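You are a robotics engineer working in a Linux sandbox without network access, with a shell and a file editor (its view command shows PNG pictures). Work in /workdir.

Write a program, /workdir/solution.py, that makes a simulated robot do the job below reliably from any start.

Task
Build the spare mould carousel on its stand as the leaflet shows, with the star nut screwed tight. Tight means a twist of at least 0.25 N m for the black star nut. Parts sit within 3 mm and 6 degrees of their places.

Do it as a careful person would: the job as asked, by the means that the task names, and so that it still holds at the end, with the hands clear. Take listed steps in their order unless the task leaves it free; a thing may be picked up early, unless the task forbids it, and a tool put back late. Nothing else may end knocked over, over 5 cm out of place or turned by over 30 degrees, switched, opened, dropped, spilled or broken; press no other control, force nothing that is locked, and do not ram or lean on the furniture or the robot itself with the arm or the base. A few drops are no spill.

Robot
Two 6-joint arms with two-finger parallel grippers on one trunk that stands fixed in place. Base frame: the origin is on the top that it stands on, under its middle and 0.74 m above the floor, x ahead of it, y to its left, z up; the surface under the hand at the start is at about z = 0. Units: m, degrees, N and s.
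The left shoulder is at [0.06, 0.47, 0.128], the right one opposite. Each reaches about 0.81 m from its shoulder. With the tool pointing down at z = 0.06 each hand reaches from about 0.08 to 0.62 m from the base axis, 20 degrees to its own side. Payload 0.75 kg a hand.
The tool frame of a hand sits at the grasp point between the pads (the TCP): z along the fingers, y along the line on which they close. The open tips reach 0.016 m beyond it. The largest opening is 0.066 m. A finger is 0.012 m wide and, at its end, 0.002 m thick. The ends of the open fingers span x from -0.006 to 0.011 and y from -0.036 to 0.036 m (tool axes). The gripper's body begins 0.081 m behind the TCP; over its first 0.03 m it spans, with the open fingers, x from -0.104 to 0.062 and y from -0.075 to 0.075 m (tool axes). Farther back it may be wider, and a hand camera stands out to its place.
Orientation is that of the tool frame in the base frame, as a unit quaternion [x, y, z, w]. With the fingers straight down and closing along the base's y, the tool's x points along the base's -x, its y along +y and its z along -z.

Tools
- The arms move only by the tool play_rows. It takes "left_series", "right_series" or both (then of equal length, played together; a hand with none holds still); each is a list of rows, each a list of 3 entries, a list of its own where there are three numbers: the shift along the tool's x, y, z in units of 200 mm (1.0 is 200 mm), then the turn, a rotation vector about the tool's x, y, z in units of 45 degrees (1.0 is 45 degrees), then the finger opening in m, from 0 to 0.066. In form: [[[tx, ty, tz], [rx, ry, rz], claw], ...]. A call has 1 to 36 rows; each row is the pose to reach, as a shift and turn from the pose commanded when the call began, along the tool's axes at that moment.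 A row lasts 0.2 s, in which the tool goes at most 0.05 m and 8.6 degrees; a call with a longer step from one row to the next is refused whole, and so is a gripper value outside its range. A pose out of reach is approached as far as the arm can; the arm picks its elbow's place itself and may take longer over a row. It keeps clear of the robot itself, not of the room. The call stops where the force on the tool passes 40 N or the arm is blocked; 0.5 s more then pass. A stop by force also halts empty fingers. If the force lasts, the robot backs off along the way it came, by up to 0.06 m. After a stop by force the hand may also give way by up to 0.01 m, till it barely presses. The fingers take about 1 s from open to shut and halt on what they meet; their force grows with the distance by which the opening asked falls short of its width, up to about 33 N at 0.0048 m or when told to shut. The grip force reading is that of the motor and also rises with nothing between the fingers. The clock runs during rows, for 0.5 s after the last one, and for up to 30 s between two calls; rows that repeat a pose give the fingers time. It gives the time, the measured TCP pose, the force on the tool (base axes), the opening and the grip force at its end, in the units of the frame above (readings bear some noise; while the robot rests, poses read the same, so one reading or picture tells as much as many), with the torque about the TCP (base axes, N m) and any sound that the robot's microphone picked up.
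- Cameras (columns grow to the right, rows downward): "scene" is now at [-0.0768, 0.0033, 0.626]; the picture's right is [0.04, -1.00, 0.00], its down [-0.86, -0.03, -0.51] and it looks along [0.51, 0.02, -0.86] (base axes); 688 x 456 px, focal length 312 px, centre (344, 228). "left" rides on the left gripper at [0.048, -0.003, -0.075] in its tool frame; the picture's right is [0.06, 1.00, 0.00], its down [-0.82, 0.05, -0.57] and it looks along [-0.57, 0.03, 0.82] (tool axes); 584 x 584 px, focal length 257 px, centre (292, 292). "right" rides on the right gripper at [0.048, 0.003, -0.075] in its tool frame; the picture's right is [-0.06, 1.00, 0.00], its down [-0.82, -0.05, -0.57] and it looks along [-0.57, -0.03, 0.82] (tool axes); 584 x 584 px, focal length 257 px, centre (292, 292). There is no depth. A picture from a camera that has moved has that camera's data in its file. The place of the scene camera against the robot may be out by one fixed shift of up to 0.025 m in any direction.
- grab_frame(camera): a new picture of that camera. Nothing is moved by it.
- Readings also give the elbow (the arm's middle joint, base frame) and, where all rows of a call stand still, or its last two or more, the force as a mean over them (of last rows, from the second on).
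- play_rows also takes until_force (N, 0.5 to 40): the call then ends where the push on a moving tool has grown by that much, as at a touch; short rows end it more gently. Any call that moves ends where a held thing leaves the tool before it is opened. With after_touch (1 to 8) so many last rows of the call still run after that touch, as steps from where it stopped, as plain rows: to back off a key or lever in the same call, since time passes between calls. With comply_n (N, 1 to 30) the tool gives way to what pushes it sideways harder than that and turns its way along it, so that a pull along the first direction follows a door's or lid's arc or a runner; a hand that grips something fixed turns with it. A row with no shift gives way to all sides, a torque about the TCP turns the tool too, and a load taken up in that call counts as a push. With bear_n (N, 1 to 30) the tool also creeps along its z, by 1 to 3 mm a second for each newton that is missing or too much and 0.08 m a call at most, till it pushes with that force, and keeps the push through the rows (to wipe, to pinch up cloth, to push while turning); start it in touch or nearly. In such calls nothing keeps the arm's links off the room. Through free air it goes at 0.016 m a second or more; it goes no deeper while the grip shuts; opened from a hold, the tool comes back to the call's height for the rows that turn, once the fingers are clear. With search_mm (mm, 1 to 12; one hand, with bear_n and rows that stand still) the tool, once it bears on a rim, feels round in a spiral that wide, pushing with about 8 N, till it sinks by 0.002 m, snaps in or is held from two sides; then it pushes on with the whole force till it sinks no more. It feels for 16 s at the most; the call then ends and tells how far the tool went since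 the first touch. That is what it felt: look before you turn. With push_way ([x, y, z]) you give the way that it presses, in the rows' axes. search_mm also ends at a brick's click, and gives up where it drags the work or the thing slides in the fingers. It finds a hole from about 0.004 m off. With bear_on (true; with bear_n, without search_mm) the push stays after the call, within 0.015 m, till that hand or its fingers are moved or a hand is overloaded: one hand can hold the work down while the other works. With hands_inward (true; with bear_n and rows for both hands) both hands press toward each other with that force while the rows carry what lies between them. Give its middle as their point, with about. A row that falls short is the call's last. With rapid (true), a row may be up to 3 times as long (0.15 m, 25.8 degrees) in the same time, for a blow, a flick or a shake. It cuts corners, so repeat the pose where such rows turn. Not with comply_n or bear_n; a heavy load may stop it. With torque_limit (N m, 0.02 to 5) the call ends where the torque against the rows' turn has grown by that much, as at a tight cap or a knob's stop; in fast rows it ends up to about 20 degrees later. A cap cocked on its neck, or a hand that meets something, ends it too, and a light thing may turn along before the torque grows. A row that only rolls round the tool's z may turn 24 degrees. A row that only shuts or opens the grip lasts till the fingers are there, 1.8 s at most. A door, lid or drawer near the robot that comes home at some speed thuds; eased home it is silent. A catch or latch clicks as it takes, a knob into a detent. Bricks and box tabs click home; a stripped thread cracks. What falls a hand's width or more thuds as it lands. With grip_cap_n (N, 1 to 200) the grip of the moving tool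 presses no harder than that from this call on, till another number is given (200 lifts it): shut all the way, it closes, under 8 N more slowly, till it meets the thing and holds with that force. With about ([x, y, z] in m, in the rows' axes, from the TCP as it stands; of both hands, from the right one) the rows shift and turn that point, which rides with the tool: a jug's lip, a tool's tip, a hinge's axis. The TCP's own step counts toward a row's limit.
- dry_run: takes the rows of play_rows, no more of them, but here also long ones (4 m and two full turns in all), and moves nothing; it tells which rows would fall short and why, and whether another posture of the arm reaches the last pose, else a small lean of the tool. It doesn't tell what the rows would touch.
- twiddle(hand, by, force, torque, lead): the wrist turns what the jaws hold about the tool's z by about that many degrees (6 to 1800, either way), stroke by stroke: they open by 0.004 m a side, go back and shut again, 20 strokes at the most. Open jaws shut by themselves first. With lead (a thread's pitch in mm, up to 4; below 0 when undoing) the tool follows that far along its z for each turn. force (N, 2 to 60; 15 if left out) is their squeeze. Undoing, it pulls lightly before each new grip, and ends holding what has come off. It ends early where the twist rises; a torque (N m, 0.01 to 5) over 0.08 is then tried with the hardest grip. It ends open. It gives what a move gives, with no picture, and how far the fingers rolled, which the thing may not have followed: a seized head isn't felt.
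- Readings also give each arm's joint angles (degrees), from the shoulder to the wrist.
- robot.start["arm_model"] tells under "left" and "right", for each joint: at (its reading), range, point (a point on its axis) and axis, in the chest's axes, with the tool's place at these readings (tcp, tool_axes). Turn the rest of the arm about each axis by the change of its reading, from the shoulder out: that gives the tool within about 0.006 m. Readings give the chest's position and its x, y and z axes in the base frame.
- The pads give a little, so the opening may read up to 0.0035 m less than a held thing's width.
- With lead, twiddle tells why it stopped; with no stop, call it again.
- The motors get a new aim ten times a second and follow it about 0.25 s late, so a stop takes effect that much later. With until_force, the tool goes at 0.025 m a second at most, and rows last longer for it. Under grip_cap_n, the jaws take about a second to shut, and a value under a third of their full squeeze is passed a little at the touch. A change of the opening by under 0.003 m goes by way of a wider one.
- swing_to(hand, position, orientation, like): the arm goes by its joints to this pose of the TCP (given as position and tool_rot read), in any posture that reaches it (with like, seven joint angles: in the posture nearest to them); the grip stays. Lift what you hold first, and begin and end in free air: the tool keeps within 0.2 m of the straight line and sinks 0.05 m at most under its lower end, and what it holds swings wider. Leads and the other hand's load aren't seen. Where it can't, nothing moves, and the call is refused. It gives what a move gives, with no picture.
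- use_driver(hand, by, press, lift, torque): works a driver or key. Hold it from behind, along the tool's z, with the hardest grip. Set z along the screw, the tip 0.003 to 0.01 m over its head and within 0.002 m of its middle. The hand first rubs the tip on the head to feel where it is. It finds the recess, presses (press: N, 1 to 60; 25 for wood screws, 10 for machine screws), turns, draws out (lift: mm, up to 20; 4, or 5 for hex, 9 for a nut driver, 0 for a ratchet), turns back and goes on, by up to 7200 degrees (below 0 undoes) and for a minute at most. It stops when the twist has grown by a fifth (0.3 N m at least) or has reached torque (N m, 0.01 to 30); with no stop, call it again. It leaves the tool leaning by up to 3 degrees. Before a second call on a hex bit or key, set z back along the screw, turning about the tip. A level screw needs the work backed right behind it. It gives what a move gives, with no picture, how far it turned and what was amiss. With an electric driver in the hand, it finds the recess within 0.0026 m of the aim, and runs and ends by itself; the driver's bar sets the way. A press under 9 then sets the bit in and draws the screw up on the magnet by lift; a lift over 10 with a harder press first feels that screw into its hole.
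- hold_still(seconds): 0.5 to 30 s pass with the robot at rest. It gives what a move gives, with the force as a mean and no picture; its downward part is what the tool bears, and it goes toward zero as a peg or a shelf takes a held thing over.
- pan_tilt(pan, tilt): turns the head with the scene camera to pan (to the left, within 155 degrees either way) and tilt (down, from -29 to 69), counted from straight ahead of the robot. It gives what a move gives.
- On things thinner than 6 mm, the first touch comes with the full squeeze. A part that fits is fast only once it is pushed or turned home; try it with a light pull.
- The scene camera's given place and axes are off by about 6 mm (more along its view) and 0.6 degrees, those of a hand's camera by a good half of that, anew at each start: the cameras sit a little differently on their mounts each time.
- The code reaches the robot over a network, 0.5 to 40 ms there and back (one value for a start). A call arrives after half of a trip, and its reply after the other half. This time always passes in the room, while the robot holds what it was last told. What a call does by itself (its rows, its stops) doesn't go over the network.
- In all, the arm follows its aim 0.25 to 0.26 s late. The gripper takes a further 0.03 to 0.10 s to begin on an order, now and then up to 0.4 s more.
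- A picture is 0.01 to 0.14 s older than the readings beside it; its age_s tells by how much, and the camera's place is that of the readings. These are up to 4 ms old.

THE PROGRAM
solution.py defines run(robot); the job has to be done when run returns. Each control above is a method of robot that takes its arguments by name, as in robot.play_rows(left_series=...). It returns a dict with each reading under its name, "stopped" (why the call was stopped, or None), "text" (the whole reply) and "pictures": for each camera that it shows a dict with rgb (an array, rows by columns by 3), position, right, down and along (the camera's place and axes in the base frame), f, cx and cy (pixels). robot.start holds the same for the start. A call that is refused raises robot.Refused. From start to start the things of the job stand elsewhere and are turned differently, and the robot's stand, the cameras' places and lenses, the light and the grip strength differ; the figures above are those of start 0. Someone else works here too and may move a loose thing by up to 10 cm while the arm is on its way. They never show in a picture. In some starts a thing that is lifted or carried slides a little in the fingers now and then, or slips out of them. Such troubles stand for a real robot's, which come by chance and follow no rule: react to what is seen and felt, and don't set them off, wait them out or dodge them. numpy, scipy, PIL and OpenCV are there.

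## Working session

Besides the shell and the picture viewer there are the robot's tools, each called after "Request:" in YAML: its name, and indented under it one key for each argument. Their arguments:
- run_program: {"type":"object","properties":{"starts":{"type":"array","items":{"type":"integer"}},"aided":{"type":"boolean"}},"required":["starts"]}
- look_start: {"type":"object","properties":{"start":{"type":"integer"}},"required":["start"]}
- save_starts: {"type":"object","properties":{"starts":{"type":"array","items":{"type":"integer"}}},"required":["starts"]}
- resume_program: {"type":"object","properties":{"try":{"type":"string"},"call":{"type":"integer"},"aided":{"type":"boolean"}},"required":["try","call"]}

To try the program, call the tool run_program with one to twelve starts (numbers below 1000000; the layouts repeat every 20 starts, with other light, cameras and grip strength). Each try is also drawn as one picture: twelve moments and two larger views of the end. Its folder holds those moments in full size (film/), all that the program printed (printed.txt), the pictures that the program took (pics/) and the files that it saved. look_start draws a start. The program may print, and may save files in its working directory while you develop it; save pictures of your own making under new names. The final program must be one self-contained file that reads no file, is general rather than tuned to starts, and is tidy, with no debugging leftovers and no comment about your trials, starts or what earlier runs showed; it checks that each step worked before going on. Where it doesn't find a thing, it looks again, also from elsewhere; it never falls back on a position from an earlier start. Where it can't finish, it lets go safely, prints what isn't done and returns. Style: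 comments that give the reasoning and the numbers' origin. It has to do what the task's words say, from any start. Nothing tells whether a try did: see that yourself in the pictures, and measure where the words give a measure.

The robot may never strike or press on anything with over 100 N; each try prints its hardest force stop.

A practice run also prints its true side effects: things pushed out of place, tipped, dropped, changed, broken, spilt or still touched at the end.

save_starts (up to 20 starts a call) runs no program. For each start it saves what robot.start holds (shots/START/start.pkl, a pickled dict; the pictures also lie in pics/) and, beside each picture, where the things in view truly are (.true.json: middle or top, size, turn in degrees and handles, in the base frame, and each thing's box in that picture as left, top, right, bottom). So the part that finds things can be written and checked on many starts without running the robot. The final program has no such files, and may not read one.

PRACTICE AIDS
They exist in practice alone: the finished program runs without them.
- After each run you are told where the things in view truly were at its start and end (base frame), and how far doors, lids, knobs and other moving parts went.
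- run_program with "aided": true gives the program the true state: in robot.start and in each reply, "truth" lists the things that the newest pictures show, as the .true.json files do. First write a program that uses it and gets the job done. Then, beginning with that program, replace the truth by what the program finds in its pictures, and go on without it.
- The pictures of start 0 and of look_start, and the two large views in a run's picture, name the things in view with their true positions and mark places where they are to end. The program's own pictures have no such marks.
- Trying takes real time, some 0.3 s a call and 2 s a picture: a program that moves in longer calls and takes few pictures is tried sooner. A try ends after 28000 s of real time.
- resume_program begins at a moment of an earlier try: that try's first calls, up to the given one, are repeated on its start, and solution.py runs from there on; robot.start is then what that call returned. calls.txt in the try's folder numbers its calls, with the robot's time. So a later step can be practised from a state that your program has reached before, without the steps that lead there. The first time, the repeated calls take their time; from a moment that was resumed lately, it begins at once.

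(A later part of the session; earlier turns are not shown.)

```bash
cd /workdir; ls; wc -l src/* dev/*.py; cat src/a_head.py src/b_shapes.py
```

```text
build.py
dev
pics
runs
shots
solution.py
src
start0
view
   115 src/a_head.py
   170 src/b_shapes.py
   298 src/c_view.py
   193 src/d_arm.py
   316 src/e_world.py
   185 src/f_plan.py
   378 src/g_job.py
    34 dev/dbg.py
    84 dev/fit0.py
    60 dev/geo.py
    25 dev/kin.py
    45 dev/lib.py
    15 dev/mt.py
    35 dev/refine.py
    14 dev/t1.py
     5 dev/t10.py
    10 dev/t11.py
    29 dev/t12.py
    19 dev/t13.py
    27 dev/t14.py
     9 dev/t15.py
    26 dev/t16.py
    13 dev/t17.py
     4 dev/t18.py
    25 dev/t19.py
    18 dev/t2.py
    19 dev/t3.py
    14 dev/t4.py
    21 dev/t5.py
    14 dev/t6.py
    21 dev/t7.py
    27 dev/t8.py
    54 dev/t9.py
    15 dev/x1.py
  2337 total
"""Build the mould carousel on its stand, in the order of the leaflet.

    thrust ring on the post -> index plate on the post, one small hole on the red pin -> five cup moulds in the
    plate -> five ejectors in the cups, stem down -> clamp bell on the post -> star nut, screwed tight

The arms are soft and their readings are off by millimetres and degrees, so the work is led by the hand cameras:
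  * Every part is a body of revolution of known size. Its outline is fitted to the edges in a picture.
  * The same sightings calibrate the arms' joints and the cameras' mounts.
  * Grasps and ways are searched for reach and clearance among the parts and whatever else stands on the bench.
  * Each part is measured again in the fingers before it is set, and looked at after it is let go.

Units are m, degrees and N, unless a name or a comment says mm. Poses are 4 x 4 matrices in the robot's base frame.
"""
import cv2
import numpy as np
from scipy import ndimage, sparse
from scipy.spatial.transform import Rotation

MM = 1e-3
UP = np.array([0.0, 0.0, 1.0])


class Trouble(Exception):
    """A step did not work out; the caller may try it another way."""


# ---------------------------------------------------------------------------------------------------------------------
# Poses
# ---------------------------------------------------------------------------------------------------------------------

def pose(rot=None, at=None):
    """A pose, or a stack of poses, from rotation matrices and places."""
    rot = np.eye(3) if rot is None else np.asarray(rot, float)
    at = np.zeros(3) if at is None else np.asarray(at, float)
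    out = np.zeros(np.broadcast_shapes(rot.shape[:-2], at.shape[:-1]) + (4, 4))
    out[..., :3, :3], out[..., :3, 3], out[..., 3, 3] = rot, at, 1
    return out


def shift(x=0.0, y=0.0, z=0.0):
    return pose(at=np.stack(np.broadcast_arrays(x, y, z), -1))


def turn(axis, degrees):
    """The turn about 'x', 'y' or 'z' as a pose, or a stack of them."""
    a = np.radians(degrees)
    k = 'xyz'.index(axis)
    i, j = (k + 1) % 3, (k + 2) % 3
    out = np.zeros(np.shape(a) + (4, 4))
    out[..., k, k] = out[..., 3, 3] = 1
    out[..., i, i] = out[..., j, j] = np.cos(a)
    out[..., j, i], out[..., i, j] = np.sin(a), -np.sin(a)
    return out


def inverse(T):
    back = np.swapaxes(T[..., :3, :3], -1, -2)
    return pose(back, -(back @ T[..., :3, 3:])[..., 0])


def pointing(yaw=0.0, pitch=0.0):
    """The tool's turn with the fingers down, tipped by pitch towards the heading yaw; its camera looks that way too."""
    return turn('z', yaw) @ turn('y', 180 - np.asarray(pitch))


def carry(T, points):
    """The points (n x 3) as a pose, or each of a stack of poses, places them."""
    return points @ np.swapaxes(T[..., :3, :3], -1, -2) + T[..., None, :3, 3]


def nudge(step):
    """The pose of a small step: a rotation vector (radians), then a shift."""
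    return pose(Rotation.from_rotvec(step[..., :3]).as_matrix(), step[..., 3:])


def step_of(T):
    return np.concatenate([Rotation.from_matrix(T[..., :3, :3]).as_rotvec(), T[..., :3, 3]], -1)


def length(v):
    return np.linalg.norm(v, axis=-1)


def angle(a, b):
    return np.degrees(np.arctan2(length(np.cross(a, b)), np.sum(a * b, -1)))


def heading(v):
    return np.degrees(np.arctan2(v[..., 1], v[..., 0]))


def wrap(degrees, period=360):
    return (degrees + period / 2) % period - period / 2


def circle(radius, count, z=0.0, first=0.0):
    a = np.radians(first + 360 * np.arange(count) / count)
    return np.stack([radius * np.cos(a), radius * np.sin(a), np.full(count, z)], 1)


def lattice(*axes):
    return np.stack(np.meshgrid(*axes, indexing='ij'), -1).reshape(-1, len(axes))


def span(reach, step):
    """Even steps from -reach to reach, with 0 among them."""
    n = int(round(reach / step))
    return np.arange(-n, n + 1) * step


def aligned(T, axis):
    """The pose turned the shortest way till its z lies along the axis."""
    across = np.cross(T[:3, 2], axis)
    rot = Rotation.from_rotvec(across / max(length(across), 1e-12) * np.radians(angle(T[:3, 2], axis)))
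    return pose(rot.as_matrix() @ T[:3, :3], T[:3, 3])


# ---------------------------------------------------------------------------------------------------------------------
# The shapes of the things. Their sizes (mm) were measured by fitting these models to close pictures from many sides.
# ---------------------------------------------------------------------------------------------------------------------

class Shape:
    """A thing made of tubes along its z, with z = 0 at the end that faces down in the finished carousel.

    tubes: (colour, inner radius, outer radius, bottom, top[, x, y])   its matter
    rims:  (radius, z[, x, y])                                         circles that show as edges
    walls: (radius, bottom, top[, x, y])                               cylinders whose sides show as edges
    holes: (radius, x, y)                                              holes through all the tubes
    mark:  (colour, radius, x, y, z)                                   a patch of colour by which it is found
    rests: the ways in which it may lie on the bench, each as a stack of poses all round
    period: the turn after which it looks the same, 0 for a round thing
    shade: how far edges of brightness count beside edges of colour; highlights make false ones on polished metal
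    """

    def __init__(self, name, tubes, rims, mark, walls=(), holes=(), rests=(), upright=True, period=0, shade=1.0):
        def table(rows, width):
            return np.array([tuple(r) + (0,) * (width - len(r)) for r in rows], float).reshape(-1, width) * MM

        self.name, self.period, self.shade = name, period, shade
        self.mark = mark[0], mark[1] * MM, np.array(mark[2:]) * MM
        self.rests = [turn('z', np.arange(0, period or 1, 6))] * upright + list(rests)
        self.tubes = table([t[1:] for t in tubes], 6)
        self.rims, self.walls, self.holes = table(rims, 4), table(walls, 5), table(holes, 3)
        self.height = self.tubes[:, 3].max()
        self.radius = (self.tubes[:, 1] + length(self.tubes[:, 4:])).max()
        self.middle = np.array([0, 0, self.height / 2])
        self.reach = np.hypot(self.radius, self.height / 2)
        skin, colours = [], []
        for (colour, *_), (inner, outer, low, high, x, y) in zip(tubes, self.tubes):
            rings = [(inner + (outer - inner) * k, z) for k in (0.3, 0.7) for z in (low, high)]
            rings += [(outer, z) for z in np.linspace(low, high, int((high - low) / 0.01) + 3)[1:-1]]
            points = np.vstack([circle(r, 6 + int(r / 0.003), z) + [x, y, 0] for r, z in rings])
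            points = points[(self.distance(points) > -0.3 * MM) & ~self.in_hole(points, -2 * MM)]
            skin.append(points)
            colours += [colour] * len(points)
        self.skin, self.colours = np.vstack(skin), np.array(colours)
        self.hull = np.vstack([circle(r, 8 + int(r / 0.002), z) + [x, y, 0] for _, r, low, high, x, y in self.tubes
                               for z in np.linspace(low, high, int((high - low) / 0.012) + 2)])
        self.blocks = np.array([np.vstack([circle(r, 20, z) + [x, y, 0] for z in (low, high)])
                                for _, r, low, high, x, y in self.tubes])

    def in_hole(self, points, margin=0.0):
        return (length(points[:, None, :2] - self.holes[:, 1:]) < self.holes[:, 0] - margin).any(1)

    def distance(self, points):
        """From each point to the thing, below 0 inside it."""
        out = np.inf
        for inner, outer, low, high, x, y in self.tubes:
            r = np.hypot(points[..., 0] - x, points[..., 1] - y)
            across = np.maximum(r - outer, inner - r) if inner else r - outer
            along = np.maximum(low - points[..., 2], points[..., 2] - high)
            out = np.minimum(out, np.hypot(np.maximum(across, 0), np.maximum(along, 0))
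                             + np.minimum(np.maximum(across, along), 0))
        return out

    def hides(self, points, eye, margin=0.4 * MM):
        """Which points lie behind the thing, seen from the eye. The margin keeps its own edges in sight."""
        ray = eye - points
        rise = np.where(abs(ray[:, 2]) < 1e-9, 1e-9, ray[:, 2])
        hidden = np.zeros(len(points), bool)
        for inner, outer, low, high, x, y in self.tubes:
            a, b = np.sort(np.clip([(low + margin - points[:, 2]) / rise, (high - margin - points[:, 2]) / rise], 0, 1), 0)
            foot, run = points[:, :2] - [x, y], ray[:, :2]
            nearest = np.clip(-(foot * run).sum(1) / ((run * run).sum(1) + 1e-12), a, b)
            ra, rb, rn = (length(foot + t[:, None] * run) for t in (a, b, nearest))
            hit = (b > a) & (rn < outer - margin) & (np.maximum(ra, rb) > inner + (margin if inner else 0))
            if len(self.holes):
                hit &= ~(self.in_hole(points + a[:, None] * ray, -margin) & self.in_hole(points + b[:, None] * ray, -margin))
            hidden |= hit
        return hidden

    def outline(self, eye, pitch):
        """Points on its edges, about a pitch apart, and the edges' directions there; hidden ones are among them."""
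        points, ways = [], []
        for r, z, x, y in self.rims:
            ring = circle(1, int(np.clip(2 * np.pi * r / pitch, 10, 150)))
            points.append(ring * r + [x, y, z])
            ways.append(np.cross(UP, ring))
        for r, low, high, x, y in self.walls:
            n = int(np.clip((high - low) / pitch, 2, 40))
            aside = np.arccos(min(1, r / max(np.hypot(eye[0] - x, eye[1] - y), 1e-9)))
            for a in np.arctan2(eye[1] - y, eye[0] - x) + np.array([aside, -aside]):
                points.append(lattice([x + r * np.cos(a)], [y + r * np.sin(a)], low + (high - low) * (np.arange(n) + 0.5) / n))
                ways.append(np.tile(UP, (n, 1)))
        return np.vstack(points), np.vstack(ways)


class Bar:
    """A box that stands on the bench. It answers to the same questions as a Shape."""
    period, shade = 180, 0.5

    def __init__(self, name, colour, size):
        self.name, self.rests = name, [turn('z', np.arange(0, 180, 4))]
        self.half = np.array(size) * MM / 2
        self.height, self.radius, self.middle = 2 * self.half[2], length(self.half[:2]), self.half * UP
        self.reach, self.mark = length(self.half), (colour, self.half[0], self.middle)
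        self.skin = lattice(np.linspace(-0.95, 0.95, 24), [-0.6, 0.6], [1]) * self.half + self.middle
        self.colours = np.array([colour] * len(self.skin))
        self.hull = lattice(np.linspace(-1, 1, 24), [-1, 1], [-1, 1]) * self.half + self.middle
        self.blocks = np.array([self.hull[4 * k:4 * k + 8] for k in range(23)])

    def distance(self, points):
        out = abs(points - self.middle) - self.half
        return length(np.maximum(out, 0)) + np.minimum(out.max(-1), 0)

    def hides(self, points, eye, margin=0.4 * MM):
        ray = eye - points
        ray = np.where(abs(ray) < 1e-9, 1e-9, ray)
        a, b = np.sort([(self.middle + s * (self.half - margin) - points) / ray for s in (-1, 1)], 0)
        return np.maximum(a.max(1), 0) < np.minimum(b.min(1), 1)

    def outline(self, eye, pitch):
        points, ways = [], []
        for k in range(3):
            n = int(np.clip(2 * self.half[k] / pitch, 3, 50))
            axes = [(2 * np.arange(n) + 1) / n - 1 if i == k else [-1, 1] for i in range(3)]
            points.append(lattice(*axes) * self.half + self.middle)
            ways.append(np.tile(np.eye(3)[k], (4 * n, 1)))
        return np.vstack(points), np.vstack(ways)


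def lying(tilt, height, lift):
    """Resting poses all round: the axis leans by tilt, and its point at this height is lift (mm) over the bench."""
    return shift(z=lift * MM) @ turn('z', np.arange(0, 360, 15)) @ turn('y', tilt) @ shift(z=-height * MM)


def overturned(height):
    return shift(z=np.array([height * MM])) @ turn('y', 180)


CUP_SEATS = circle(66.2, 5)[:, :2]            # the plate's large holes
PIN_SEATS = circle(85.3, 5, first=36)[:, :2]  # its small holes; the stand's pin is as far from the post, on its -x
PIN = tuple(PIN_SEATS[2])
LOBES = circle(15.3, 6)[:, :2]

STAND = Shape('stand',
              tubes=[('grey', 0, 61.4, 0, 11), ('grey', 0, 27, 11, 50), ('grey', 0, 7.9, 50, 118), ('', 0, 4.5, 118, 142),
                     ('red', 0, 6.7, 10, 57, *PIN), ('red', 0, 3.8, 57, 73, *PIN), ('', 0, 13, 0, 11, *PIN),
                     ('', 0, 13, 0, 11, -68, 0)],
              rims=[(61.9, 0), (61.9, 9), (27.1, 11.5), (27.1, 50.2), (7.9, 50.2), (7.9, 116.9), (4, 142), (6.7, 56.7, *PIN),
                    (6.7, 11.5, *PIN)],
              walls=[(27.1, 12, 50), (7.9, 50, 117), (4.5, 122, 141), (6.7, 12, 57, *PIN), (3.8, 57, 68, *PIN)],
              mark=('red', 9, *PIN, 40), period=360)
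RING = Shape('thrust ring', tubes=[('brass', 8.4, 25, 0, 9.5)], rims=[(25.05, 9.3), (8.4, 9.3), (24.9, 0), (8.4, 0)],
             mark=('brass', 25, 0, 0, 8), shade=0.5)
PLATE = Shape('index plate', tubes=[('grey', 8, 100, 0, 6.8), ('grey', 8, 19, 6.8, 37)],
              rims=[(100, 6.8), (18.1, 37), (8, 37), (19.1, 6.8)] + [(19.3, 6.8, *c) for c in CUP_SEATS]
              + [(5.5, 6.8, *c) for c in PIN_SEATS],
              walls=[(19.1, 6.8, 36)], holes=[(19.3, *c) for c in CUP_SEATS] + [(5.5, *c) for c in PIN_SEATS],
              mark=('grey', 100, 0, 0, 7), period=72)
CUP = Shape('cup mould', tubes=[('cream', 4, 18, 0, 7), ('cream', 4, 33, 7, 12.5), ('cream', 4, 27.5, 12.5, 17.1),
                                ('cream', 22.9, 27.5, 17.1, 47)],
            rims=[(27.1, 47), (22.9, 47), (33, 12.5), (33, 7), (17.7, 17.1), (6.8, 17.1), (18, 0)],
            walls=[(27.8, 12.5, 47)], mark=('cream', 33, 0, 0, 24), rests=[overturned(47), lying(99, 23.5, 31)])
EJECTOR = Shape('ejector', tubes=[('steel', 0, 3.9, 0, 51), ('brass', 0, 16.2, 51, 60)],
                rims=[(16.2, 60), (16.2, 51)], walls=[(16.2, 51, 59), (3.9, 4, 51)], mark=('brass', 14, 0, 0, 55.5),
                rests=[lying(76.5, 55.5, 16.8), lying(90, 55.5, 16.2), lying(17, 55.5, 53), overturned(60)],
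                upright=False, shade=0.1)
BELL = Shape('clamp bell', tubes=[('blue', 21, 36.6, 0, 5.3), ('blue', 21, 27, 5.3, 38), ('blue', 8.4, 27, 38, 49.6)],
             rims=[(27, 49.6), (8.4, 49.6), (36.6, 5.3), (36.6, 0), (27, 5.3), (21, 0)], walls=[(27, 5.3, 49.6)],
             mark=('blue', 33, 0, 0, 25), rests=[overturned(49.6), lying(102, 25, 31.5)])
NUT = Shape('star nut', tubes=[('brass', 5.7, 13.1, 0, 20), ('black', 13.1, 19.3, 3.5, 18.9)]
            + [('black', 0, 8.7, 3.5, 18.3, *c) for c in LOBES],
            rims=[(13.1, 20), (5.7, 19)] + [(8.7, 18.3, *c) for c in LOBES], mark=('brass', 13, 0, 0, 20), period=60)
RACK = Bar('rack', 'wood', (272, 34, 44))
```

```bash
cd /workdir; cat src/c_view.py src/d_arm.py
```

```text
# ---------------------------------------------------------------------------------------------------------------------
# Pictures
# ---------------------------------------------------------------------------------------------------------------------

# One finger in the tool frame (mm), y counted from its pad: (z, least x, most x, inner y, outer y), tip first.
FINGER = np.array([(16.5, -2, 9, 0, 2), (0, -8, 12, 1.5, 9.5), (-20, -16, 17, 3.5, 19), (-38, -24, 30, 5, 27),
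                   (-50, -30, 32, 5, 28), (-81, -24, 24, 6, 28)]) * MM


class View:
    """A picture, its camera's pose, and the maps of colours and edges that are made from it."""

    def __init__(self, picture, bench=None):
        self.arm, self.joints, self.load, self.opening, self.tool = None, None, 0.0, None, None
        self.held = []  # the shape and the pose of what the hands hold
        self.step = np.zeros(6)  # by which the camera's pose is off in this picture alone
        self.f = picture['f']
        self.centre = np.array([picture['cx'], picture['cy']]) - 0.5  # pixel indices count from a pixel's middle
        axes = np.stack([picture['right'], picture['down'], picture['along']], 1)
        self.given = self.T = pose(Rotation.from_matrix(axes).as_matrix(), picture['position'])
        self.rgb = picture['rgb']
        self.size = np.array(self.rgb.shape[1::-1])
        self.fingers = np.zeros(self.rgb.shape[:2], bool)
        rgb = cv2.GaussianBlur(self.rgb.astype(np.float32), (0, 0), 0.7)

        # The green bench mat is the reference that takes out each camera's brightness and colour cast. A camera's
        # first picture is a wide one, in which most of what is greenish is the mat; later ones start from that.
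        logs = np.log(rgb + 4)
        some = logs[::3, ::3].reshape(-1, 3)
        if bench is None:
            bench = np.median(some[(some @ [-0.5, 1, -0.5] > 0.1) & (some[:, 1] > 3.8)], 0)
        for _ in range(3):
            off = some - bench
            mat = (np.hypot(off[:, 0] - off[:, 1], off[:, 2] - off[:, 1]) < 0.08) & (abs(off[:, 1]) < 0.5)
            bench = np.median(some[mat], 0) if mat.mean() > 0.1 else bench
        self.bench = bench
        logs -= self.bench
        light, red, blue = logs[..., 1], logs[..., 0] - logs[..., 1], logs[..., 2] - logs[..., 1]
        # In these terms the mat is at (0, 0), and all that is grey or white at about (0.18, 0.16).
        self.colour = {
            'bench': (np.hypot(red, blue) < 0.11) & (light < 0.5) & (light > -0.8),
            'grey': (np.hypot(red - 0.17, blue - 0.165) < 0.085) & (light > -0.75),
            'cream': (red > 0.15) & (red < 0.34) & (blue < 0.055) & (blue > np.minimum(0.2 * light - 0.27, -0.1)),
            'brass': (red > 0.1) & (red < 0.26 - 0.4 * blue) & (blue < np.clip(0.15 * light - 0.19, -0.22, -0.08)),
            'wood': (red > 0.33) & (red > 0.24 - 0.4 * blue) & (red < 0.8) & (blue < 0.02),
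            'red': (red > 0.62) & (blue > -0.15),
            'blue': (blue > 0.3) & (red < 0.12),
            'black': (light < -0.35) & (np.hypot(red, blue) > 0.09) & (abs(blue - 0.1) < 0.2) & (red < 0.45),
        }
        # A thin polished stem blurs with what is behind it.
        self.colour['steel'] = ndimage.binary_dilation((np.hypot(red - 0.17, blue - 0.165) < 0.115) & (light > -0.6))
        # Brightness, green against purple, yellow against blue: grey things and highlights show only in the first.
        r, g, b = np.moveaxis(rgb / np.exp(self.bench + [0.18, 0, 0.16]).astype(np.float32), 2, 0) * 85
        self.planes = np.dstack([(r + g + b) / 1.7, 2.2 * g - 1.1 * (r + b), 1.1 * (r - b)])
        self.grains = {}

    def hold(self, arm):
        """Note that the camera rides on this arm, and blank what its fingers cover."""
        self.arm, self.joints, self.load, self.opening = arm, arm.read.copy(), arm.load, arm.opening
        self.place()
        if arm.part:
            self.held = [(arm.part, self.tool @ arm.in_hand)]
        mask = np.zeros(self.rgb.shape[:2], np.uint8)
        for side in (1, -1):
            corners = [[(x, side * (self.opening / 2 + y), z) for x in (x0, x1) for y in (y0, y1)]
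                       for z, x0, x1, y0, y1 in FINGER]
            for lower, upper in zip(corners, corners[1:]):
                points = carry(inverse(arm.mount), np.array(lower + upper))
                points[:, 2] = np.maximum(points[:, 2], 4 * MM)
                cv2.fillConvexPoly(mask, cv2.convexHull(self.pixels(points).round().astype(np.int32)), 1)
        self.fingers = cv2.dilate(mask, np.ones((5, 5), np.uint8)) > 0

    def place(self):
        """Take the camera's pose from its arm's present calibration."""
        self.T = self.given @ nudge(self.step)
        if self.arm:
            self.T = self.arm.forward(self.arm.true(self.joints, self.load)) @ self.arm.mount @ nudge(self.step)
            self.tool = self.T @ inverse(self.arm.mount)

    def fade(self):
        """Free the memory of the maps; the calibration needs only the camera's pose."""
        self.rgb = self.planes = self.colour = self.grains = self.fingers = None

    def pixels(self, points):
        """Of points in the camera's frame."""
        return points[..., :2] / np.maximum(points[..., 2:], 1e-3) * self.f + self.centre

    def project(self, points):
        return self.pixels(carry(inverse(self.T), points))

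    def inside(self, uv, border=3):
        return ((uv > border) & (uv < self.size - 1 - border)).all(-1)

    def at(self, image, uv):
        u, v = np.moveaxis(np.clip(uv + 0.5, 0, self.size - 1).astype(int), -1, 0)
        return image[v, u]

    def shows(self, points, others=()):
        """Which points are in the picture and hidden neither by the fingers nor by the other things."""
        uv = self.project(points)
        covered = self.at(self.fingers, uv)
        if self.arm:  # the camera sits between the fingers, so they cannot hide what they hold
            covered &= abs(carry(inverse(self.tool), points)[:, 1]) > self.opening / 2 - 3 * MM
        good = self.inside(uv) & ~covered
        for shape, T in others:
            back = inverse(T)
            good &= ~shape.hides(carry(back, points), carry(back, self.T[None, :3, 3])[0], -0.7 * MM)
        return good

    def outline(self, shape, T, others=(), pitch=3):
        """The visible edge points of a thing (in its own frame), their pixels and the edges' normals there."""
        eye = (inverse(T) @ self.T)[:3, 3]
        points, ways = shape.outline(eye, pitch * length(eye - shape.middle) / self.f)
        keep = ~shape.hides(points, eye) & self.shows(carry(T, points), others)
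        points, ways = points[keep], ways[keep]
        uv = self.project(carry(T, points))
        along = self.project(carry(T, points + 1e-4 * ways)) - uv
        return points, uv, along[:, ::-1] * [1, -1] / (length(along)[:, None] + 1e-12)

    def skin(self, shape, T, others=()):
        """The visible points of a thing's surface, and the colours that they should have."""
        points = carry(T, shape.skin)
        keep = ~shape.hides(shape.skin, (inverse(T) @ self.T)[:3, 3]) & self.shows(points, others)
        return points[keep], shape.colours[keep]

    def cover(self, solids, grow):
        """For each pixel how far away the far side of the thing there is; 0 where there is none."""
        depths = np.zeros(self.rgb.shape[:2], np.float32)
        for shape, T in solids:
            for block in carry(inverse(self.T) @ T, shape.blocks.reshape(-1, 3)).reshape(shape.blocks.shape):
                if block[:, 2].min() > 0.01:
                    corners = cv2.convexHull(self.pixels(block).round().astype(np.int32))
                    cv2.fillConvexPoly(depths, corners, float(block[:, 2].max()))
        return cv2.dilate(depths, np.ones((2 * grow + 1,) * 2, np.uint8))

    def colour_match(self, uv, colours):
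        """The share of pixels with the right colour; each of a thing's colours counts alike, however small its patch."""
        shares = [self.at(self.colour[c], uv[..., colours == c, :]).mean(-1) for c in sorted(set(colours) - {''})]
        return np.mean(shares, 0) if shares else np.zeros(uv.shape[:-2])

    def shade(self, shape, T):
        """Highlights matter only from near by, where they stand apart from the true edges."""
        return shape.shade if length(T[:3, 3] - self.T[:3, 3]) < 0.9 * MM * self.f else max(shape.shade, 0.5)

    def grain(self, shade):
        """How clearly an edge runs at each pixel, as the cosine and sine of twice its normal's angle."""
        if shade not in self.grains:
            planes = self.planes * np.float32([shade, 1, 1])
            gx, gy = cv2.Sobel(planes, cv2.CV_32F, 1, 0) / 8, cv2.Sobel(planes, cv2.CV_32F, 0, 1) / 8
            xx, xy, yy = (cv2.GaussianBlur(m.sum(2), (0, 0), 1.0) for m in (gx * gx, gx * gy, gy * gy))
            self.grains[shade] = np.dstack([xx - yy, 2 * xy]) / (xx + yy + 10)[..., None]  # 10: above the noise
        return self.grains[shade]

    def edge_match(self, uv, normals, shade):
        double = np.stack([normals[:, 0] ** 2 - normals[:, 1] ** 2, 2 * normals[:, 0] * normals[:, 1]], 1)
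        return (self.at(self.grain(shade), uv) * double).sum(-1).mean(-1)

    def profiles(self, uv, normals, reach):
        """The picture along each normal in half pixels, averaged over three pixels along the edge."""
        steps = span(reach + 1, 0.5)
        total = 0
        for aside in (-1, 0, 1):
            at = ((uv + aside * normals[:, ::-1] * [1, -1])[:, None] + steps[:, None] * normals[:, None]).astype(np.float32)
            total = total + cv2.remap(self.planes, at[..., 0], at[..., 1], cv2.INTER_CUBIC, borderMode=cv2.BORDER_REPLICATE)
        return total / 3, steps


def peaks(slope, steps, reach):
    """For each row of slopes the place and the height of its best peak; strong and near ones are preferred."""
    left, mid, right = slope[:, :-2], slope[:, 1:-1], slope[:, 2:]
    merit = np.where((mid >= left) & (mid > right), np.sqrt(np.maximum(mid, 0)) * np.exp(-(steps[1:-1] / reach) ** 2), 0)
    i, j = np.arange(len(slope)), merit.argmax(1)
    a, b, c = left[i, j], mid[i, j], right[i, j]
    between = np.clip(0.25 * (a - c) / np.minimum(a - 2 * b + c, -1e-6), -0.25, 0.25)
    return steps[1:-1][j] + between, np.where(merit.max(1) > 0, b, 0)


class Sighting:
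    """A thing's pose as one picture gives it.

    seen: the pose in the camera's frame, which stays true when the calibration changes
    root: turns a small step in the thing's own frame into multiples of the sighting's uncertainty
    edges, colours: the shares of its visible outline and surface that the picture bears out
    shown: the share of its outline that is in sight
    """

    def __init__(self, view, shape, T, information, edges, colours, shown):
        self.view, self.shape, self.seen = view, shape, inverse(view.T) @ T
        self.edges, self.colours, self.shown, self.miss = edges, colours, shown, 0.0
        # However sharp the picture, the models are good to 0.2 degrees and 0.15 mm only.
        floor = np.diag(np.r_[np.radians([0.2] * 3), [0.15 * MM] * 3] ** 2)
        values, vectors = np.linalg.eigh(information @ np.linalg.inv(np.eye(6) + floor @ information))
        self.root = (vectors * np.sqrt(np.maximum(values, 0))).T
        self.merit, self.good = edges + 0.5 * colours, edges > 0.45 and colours > 0.5
        self.range = length(self.middle - view.T[:3, 3])

    @property
    def T(self):
        return self.view.T @ self.seen

    @property
    def middle(self):
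        return carry(self.T, self.shape.middle[None])[0]


def best_shift(view, shape, T, shifts, others=()):
    """Of the shifted poses the one that agrees best with the picture's edges and colours, after its score."""
    points, _, normals = view.outline(shape, T, others, pitch=4)
    if len(points) < 10:
        return -1.0, T
    skin, colours = view.skin(shape, T, others)
    score = view.edge_match(view.project(carry(T, points)[None] + shifts[:, None]), normals, view.shade(shape, T))
    score = score + 0.6 * view.colour_match(view.project(skin[None] + shifts[:, None]), colours)
    return score.max(), pose(at=shifts[score.argmax()]) @ T


def fit(view, shape, T, others=(), slack=(10, 10, 10, 0.02, 0.02, 0.02), about=None, reaches=(5, 3.5, 2.5, 2, 2)):
    """Move a pose till the thing's outline lies on the picture's edges; None if too little of it shows.

    slack is how far the pose may be out beforehand, in degrees and m along the axes of the pose 'about'.
    """
    about = pose(at=carry(T, shape.middle[None])[0]) if about is None else about
    prior = np.diag(1 / np.r_[np.radians(slack[:3]), slack[3:]] ** 2)
    local, moved = inverse(about) @ T, np.zeros(6)
    probes = nudge(np.eye(6) * 1e-5)
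    for reach in reaches:
        points, uv, normals = view.outline(shape, T, others)
        if len(points) < 12:
            return None
        profile, steps = view.profiles(uv, normals, reach)
        off, strength = peaks(length((profile[:, 2:] - profile[:, :-2]) * [view.shade(shape, T), 1, 1]), steps[1:-1], reach)
        found, trust = uv + off[:, None] * normals, np.clip((strength - 2) / 10, 0, 1)

        def misses(poses):
            return ((view.project(carry(poses, points)) - found) * normals).sum(-1)

        for _ in range(3):
            miss = misses(T)
            slope = ((misses(about @ nudge(moved + np.eye(6) * 1e-5) @ local) - miss) / 1e-5).T
            # Neighbouring points err alike, so each counts as if it were good to 1.5 px only.
            weight = trust / (1 + (miss / (0.25 * reach)) ** 2) / 1.5 ** 2
            moved -= np.linalg.solve(slope.T @ (slope * weight[:, None]) + prior, slope.T @ (weight * miss) + prior @ moved)
            T = about @ nudge(moved) @ local
    miss = misses(T)
    slope = ((misses(T @ probes) - miss) / 1e-5).T
    skin, colours = view.skin(shape, T, others)
    eye = (inverse(T) @ view.T)[:3, 3]
    whole = shape.outline(eye, 3 * length(eye - shape.middle) / view.f)[0]
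    return Sighting(view, shape, T, slope.T @ (slope * weight[:, None]), np.mean((abs(miss) < 1) & (strength > 3.5)),
                    float(view.colour_match(view.project(skin), colours)), len(points) / np.sum(~shape.hides(whole, eye)))


def best_fit(view, shape, starts, shifts, others=(), tries=3, **limits):
    """The best sighting from among these poses, each with any of the shifts."""
    rough = sorted((best_shift(view, shape, T, shifts, others) for T in starts), key=lambda r: -r[0])
    fits = [fit(view, shape, T, others, **limits) for score, T in rough[:tries] if score > 0.15]
    return max(filter(None, fits), key=lambda s: s.merit, default=None)


def find_mount(view, arm):
    """The camera's true place on the gripper, from the edges of the dark fingers in its picture.

    The mount is off by about 2.5 mm and 0.25 degrees. That matters most, since each grasp is aimed from this camera.
    """
    tip_near, tip_far, root_far, root_near = np.array([(8.35, 0.47, 17.24), (-1.52, 0, 16.03), (-23.03, 6.05, -43.0),
                                                       (13.89, 14.4, -12.0)]) * MM + [0, arm.opening / 2, 0]
    points, ways, outward = [], [], []
    for a, b, shares, sign in ((tip_near, tip_far, np.linspace(0.25, 0.75, 4), 1), (tip_far, root_far, np.linspace(0.05, 0.85, 24), 1),
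                               (tip_near, root_near, np.linspace(0.08, 0.9, 20), -1)):
        for side in (1, -1):
            points.append((a + shares[:, None] * (b - a)) * [1, side, 1])
            ways.append(np.tile((b - a) * [1, side, 1], (len(shares), 1)))
            outward += [sign * side] * len(shares)
    points, ways, outward = np.vstack(points), np.vstack(ways), np.array(outward)[:, None]
    prior = np.diag(1 / np.r_[np.radians([0.25] * 3), [2.5 * MM] * 3] ** 2)
    step = np.zeros(6)

    def pixels(steps, of=points):
        return view.pixels(carry(inverse(arm.mount @ nudge(steps)), of))

    for reach in (40, 30, 20, 12, 8, 5, 4):
        uv = pixels(step)
        along = pixels(step, points + 1e-3 * ways) - uv
        normals = along[:, ::-1] * [-1, 1] * outward / length(along)[:, None]
        profile, steps = view.profiles(uv, normals, reach)
        light = profile[..., 0]
        dark = np.roll(light, 6, 1)[:, 1:-1] < 80  # 3 px inside the edge; the mat reads 134
        rise = light[:, 2:] - light[:, :-2]
        off, strength = peaks(np.minimum(rise, 17) * dark + 0.05 * rise, steps[1:-1], reach)
        found = uv + off[:, None] * normals
        for _ in range(3):
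            miss = ((pixels(step) - found) * normals).sum(1)
            slope = ((((pixels(step + np.eye(6) * 1e-5) - found) * normals).sum(-1) - miss) / 1e-5).T
            weight = np.clip(strength / 13, 0, 1) ** 2 / (1 + (miss / (0.15 * reach)) ** 2)
            step -= np.linalg.solve(slope.T @ (slope * weight[:, None]) + prior, slope.T @ (weight * miss) + prior @ step)
    return arm.mount @ nudge(step), np.mean((abs(miss) < 1) & (strength > 4))


# ---------------------------------------------------------------------------------------------------------------------
# The arms
# ---------------------------------------------------------------------------------------------------------------------

OPEN = 0.066
MASS = {RING: 0.14, PLATE: 0.45, CUP: 0.06, EJECTOR: 0.08, BELL: 0.08, NUT: 0.08}  # kg
# The hand cameras' nominal mounts in the tool frame: a rotation vector (degrees) and a place.
MOUNTS = {'left': ((-28.06, -26.44, 83.58), (0.048, -0.0027, -0.0744)),
          'right': ((-26.84, -28.55, 90.19), (0.0476, 0.0029, -0.0743))}


class Slipped(Trouble):
    """The part is no longer between the fingers."""


class Arm:
    """One arm. There are three sets of joint angles: the commanded, the read and the true ones.

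    The read ones trail the command by the servo's sag and by friction, which follow() makes up for. The true ones
    differ from the read ones by fixed offsets and by the links' flex, which the calibration finds.
    """
    UPPER, FORE, HAND = (0.06, 0, 0.3), 0.3, 0.1997  # the links, from robot.start['arm_model']
    # Degrees of sag for each N m of the arm's own weight and of a load, and half the width of the band of friction.
    SAG, LOAD_SAG = np.array([0, 0.15, 0.14, 0.6, 0.6, 0]), np.array([0, 0.216, 0.25, 1.55, 0.73, 0])
    FRICTION = np.array([0.13, 0.54, 0.43, 0.1, 0.15, 0.08])

    def __init__(self, robot, name):
        self.robot, self.name, self.side = robot, name, 1 if name == 'right' else -1
        model = robot.start['arm_model'][name]
        self.shoulder = np.add(model['point'][1], robot.start['chest position'])
        self.low, self.high = np.delete(model['range'], 2, 0).T  # the third of the seven readings is no joint
        self.errors = np.zeros(18)  # the joints' offsets (degrees) and flex (degrees per N m), and a step of the mount
        self.bracket = pose(Rotation.from_rotvec(MOUNTS[name][0], degrees=True).as_matrix(), MOUNTS[name][1])
        self.fix = pose()  # what the last picture showed to be amiss in the calibration, here and now
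        self.claw, self.part, self.in_hand = OPEN, None, None  # in_hand: the held part's pose in the tool frame
        self.command = None
        self.bias, self.friction = np.zeros(6), self.FRICTION.copy()
        self.doubt = np.tile(np.diag([0.15, 0.06]) ** 2, (6, 1, 1))
        self.note(robot.start)

    # -- kinematics

    @property
    def load(self):
        return MASS[self.part] if self.part else 0.0

    @property
    def mount(self):
        return self.bracket @ nudge(self.errors[12:])

    def links(self, q):
        upper = pose(at=self.shoulder) @ turn('z', self.side * q[..., 0]) @ turn('y', q[..., 1])
        elbow = upper @ shift(*self.UPPER) @ turn('y', q[..., 2] - 90)
        wrist = elbow @ turn('x', self.side * q[..., 3]) @ shift(self.FORE) @ turn('y', q[..., 4])
        return upper, elbow, wrist, wrist @ turn('x', self.side * q[..., 5]) @ shift(self.HAND) @ turn('y', 90)

    def forward(self, q):
        return self.links(q)[3]

    def backward(self, T):
        """The joint angles for a tool pose, with the elbow up and the wrist bent forward; nan out of reach."""
        wrist = T[..., :3, 3] - self.HAND * T[..., :3, 2] - self.shoulder
        far, upper = length(wrist), length(self.UPPER)
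        with np.errstate(invalid='ignore'):
            at_shoulder = np.degrees(np.arccos((upper ** 2 + far ** 2 - self.FORE ** 2) / (2 * upper * far)))
            at_elbow = np.degrees(np.arccos((upper ** 2 + self.FORE ** 2 - far ** 2) / (2 * upper * self.FORE)))
        crank = angle(np.array(self.UPPER), UP)
        waist, lean, bend = heading(wrist), angle(wrist, UP) - at_shoulder - crank, 180 - at_elbow + crank
        M = inverse(turn('z', waist) @ turn('y', lean + bend - 90)) @ T @ turn('y', -90)
        rest = np.degrees([np.arctan2(M[..., 1, 0], -M[..., 2, 0]), np.arccos(np.clip(M[..., 0, 0], -1, 1)),
                           np.arctan2(M[..., 0, 1], M[..., 0, 2])])
        return np.stack([self.side * waist, lean, bend, self.side * rest[0], rest[1], self.side * rest[2]], -1)

    def torques(self, q):
        """The joints' torques (N m) from the arm's own weight, and from 1 kg in the hand."""
        upper, elbow, wrist, tool = self.links(q)
        axes = np.stack([upper[..., :3, 1] * 0, upper[..., :3, 1], elbow[..., :3, 1], self.side * elbow[..., :3, 0],
                         wrist[..., :3, 1], self.side * tool[..., :3, 2]], -2)
        pivots = np.stack([T[..., :3, 3] for T in (upper, upper, elbow, wrist, wrist, wrist)], -2)

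        def weight(T, *point):
            return (axes * np.cross((T @ shift(*point))[..., None, :3, 3] - pivots, -9.81 * UP)).sum(-1)

        # Masses (kg) that fit the measured sag; each loads only the joints before it.
        own = (0.8 * weight(upper, 0.03, 0, 0.15) * (np.arange(6) < 2) + 0.75 * weight(elbow, 0.15) * (np.arange(6) < 3)
               + 0.9 * weight(tool, -0.015, 0, -0.11))
        return own, weight(tool, 0, 0, 0.02)

    def true(self, read, load):
        own, each = self.torques(read)
        return read + self.errors[:6] + self.errors[6:12] * (own + each * np.asarray(load)[..., None])

    def reading(self, true):
        read = true
        for _ in range(3):
            read = read + true - self.true(read, self.load)
        return read

    def sag(self, read):
        own, each = self.torques(read)
        return self.SAG * own + self.LOAD_SAG * each * self.load + self.bias

    def joints_for(self, T):
        return self.reading(self.backward(inverse(self.fix) @ T))

    def tool_at(self, read):
        return self.fix @ self.forward(self.true(read, self.load))

    @property
    def tool(self):
        return self.tool_at(self.read)

    def strain(self, q):
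        """How awkward each posture is; inf where the arm cannot take it."""
        with np.errstate(invalid='ignore'):
            spare = np.minimum(q - self.low, self.high - q).min(-1)
            # Near full stretch and with a straight wrist, small moves of the tool take large ones of the joints.
            spare = np.minimum(spare, np.minimum(q[..., 2] - 30, q[..., 4] - 12))
            return np.where(spare > 3, 4 / np.maximum(spare, 1) + (q[..., 3] / 120) ** 2 + (q[..., 5] / 250) ** 2, np.inf)

    # -- motion

    def note(self, reply):
        read = pose(Rotation.from_quat(reply[self.name + '_tool_rot']).as_matrix(), reply[self.name + '_position'])
        self.read = self.backward(read)  # finer than the joints' own readings
        self.opening = reply[self.name + '_width']
        return reply

    def take_command(self):
        """Rows count from the commanded pose. After a stop or a skill that is unknown, so it is set anew."""
        command = self.read - self.sag(self.read)
        T = self.forward(command)
        self.note(self.robot.swing_to(hand=self.name, position=T[:3, 3].tolist(), like=np.insert(command, 2, 0).tolist(),
                                      orientation=Rotation.from_matrix(T[:3, :3]).as_quat().tolist()))
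        self.command = command

    def play(self, commands, **options):
        """Send joint commands as rows, in as many calls as it takes."""
        while len(commands):
            steps = step_of(inverse(self.forward(self.command)) @ self.forward(commands[:36]))
            steps = steps[:np.argmax(np.r_[length(steps[:, :3]) > np.radians(120), True])]
            rows = [[(s[3:] / 0.2).tolist(), (np.degrees(s[:3]) / 45).tolist(), self.claw] for s in steps]
            reply = self.note(self.robot.play_rows(**{self.name + '_series': rows}, **options))
            if reply['stopped']:
                self.command = None
                raise Trouble(f"the {self.name} arm stopped: {reply['stopped']}")
            self.command, commands = commands[len(rows) - 1], commands[len(rows):]
        return reply

    def follow(self, way, speed=0.16, learn=True):
        """Go through these joint angles (closely spaced, as they are to read) at this speed in m/s."""
        if self.command is None:
            self.take_command()
        way = np.vstack([self.read, way])
        steps = step_of(inverse(self.forward(way[:-1])) @ self.forward(way[1:]))
        # A row lasts 0.2 s. 6 degrees a row leaves room for the lead below the limit of 8.6.
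        rows = np.r_[0, np.cumsum(np.maximum(length(steps[:, 3:]) / (0.2 * speed), np.degrees(length(steps[:, :3])) / 6))]
        count = int(rows[-1]) + 1
        shares = np.linspace(0, 1, count + 1) if count < 3 else np.r_[0, (np.arange(count + 1) + 0.5) / (count + 1), 1]
        q = np.stack([np.interp(shares * rows[-1], rows, column) for column in way.T], 1)
        # Each joint is led by its friction the way it has to go. The lead is kept till the joint has caught up and
        # then taken off, or the joint would creep on.
        sense = np.clip(np.diff(q, axis=0) / 0.02, -1, 1)
        level = q[1:] - self.sag(q[1:])
        led = level + self.friction * sense
        reply = self.play(np.vstack([led, led[-1], led[-1], led[-1], level[-1]]))
        if learn:
            self.learn(self.read - q[-1], sense[-1], abs(q[-1] - q[0]))
        return reply

    def learn(self, miss, sense, travel):
        """A Kalman step on each joint's sag and friction. The sag is less sure after a long way."""
        self.doubt[:, 0, 0] += min(0.1, 0.02 + 0.003 * travel.max()) ** 2
        for j in np.flatnonzero((abs(sense) == 1) & (travel > 0.2)):
            h = np.array([1, -sense[j]])
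            gain = self.doubt[j] @ h / (h @ self.doubt[j] @ h + 0.15 ** 2)
            self.bias[j] += gain[0] * miss[j]
            self.friction[j] += gain[1] * miss[j]
            self.doubt[j] -= np.outer(gain, h @ self.doubt[j])

    def line(self, start, goal):
        """The joint angles along a straight way of the tool."""
        step = step_of(inverse(start) @ goal)
        count = 2 + int(max(length(step[3:]) / 0.01, length(step[:3]) / 0.07))
        return self.joints_for(start @ nudge(np.linspace(0, 1, count)[1:, None] * step))

    def grip(self, claw):
        if self.command is None:
            self.take_command()
        self.claw = float(claw)
        return self.play(np.tile(self.command, (3, 1)))
```

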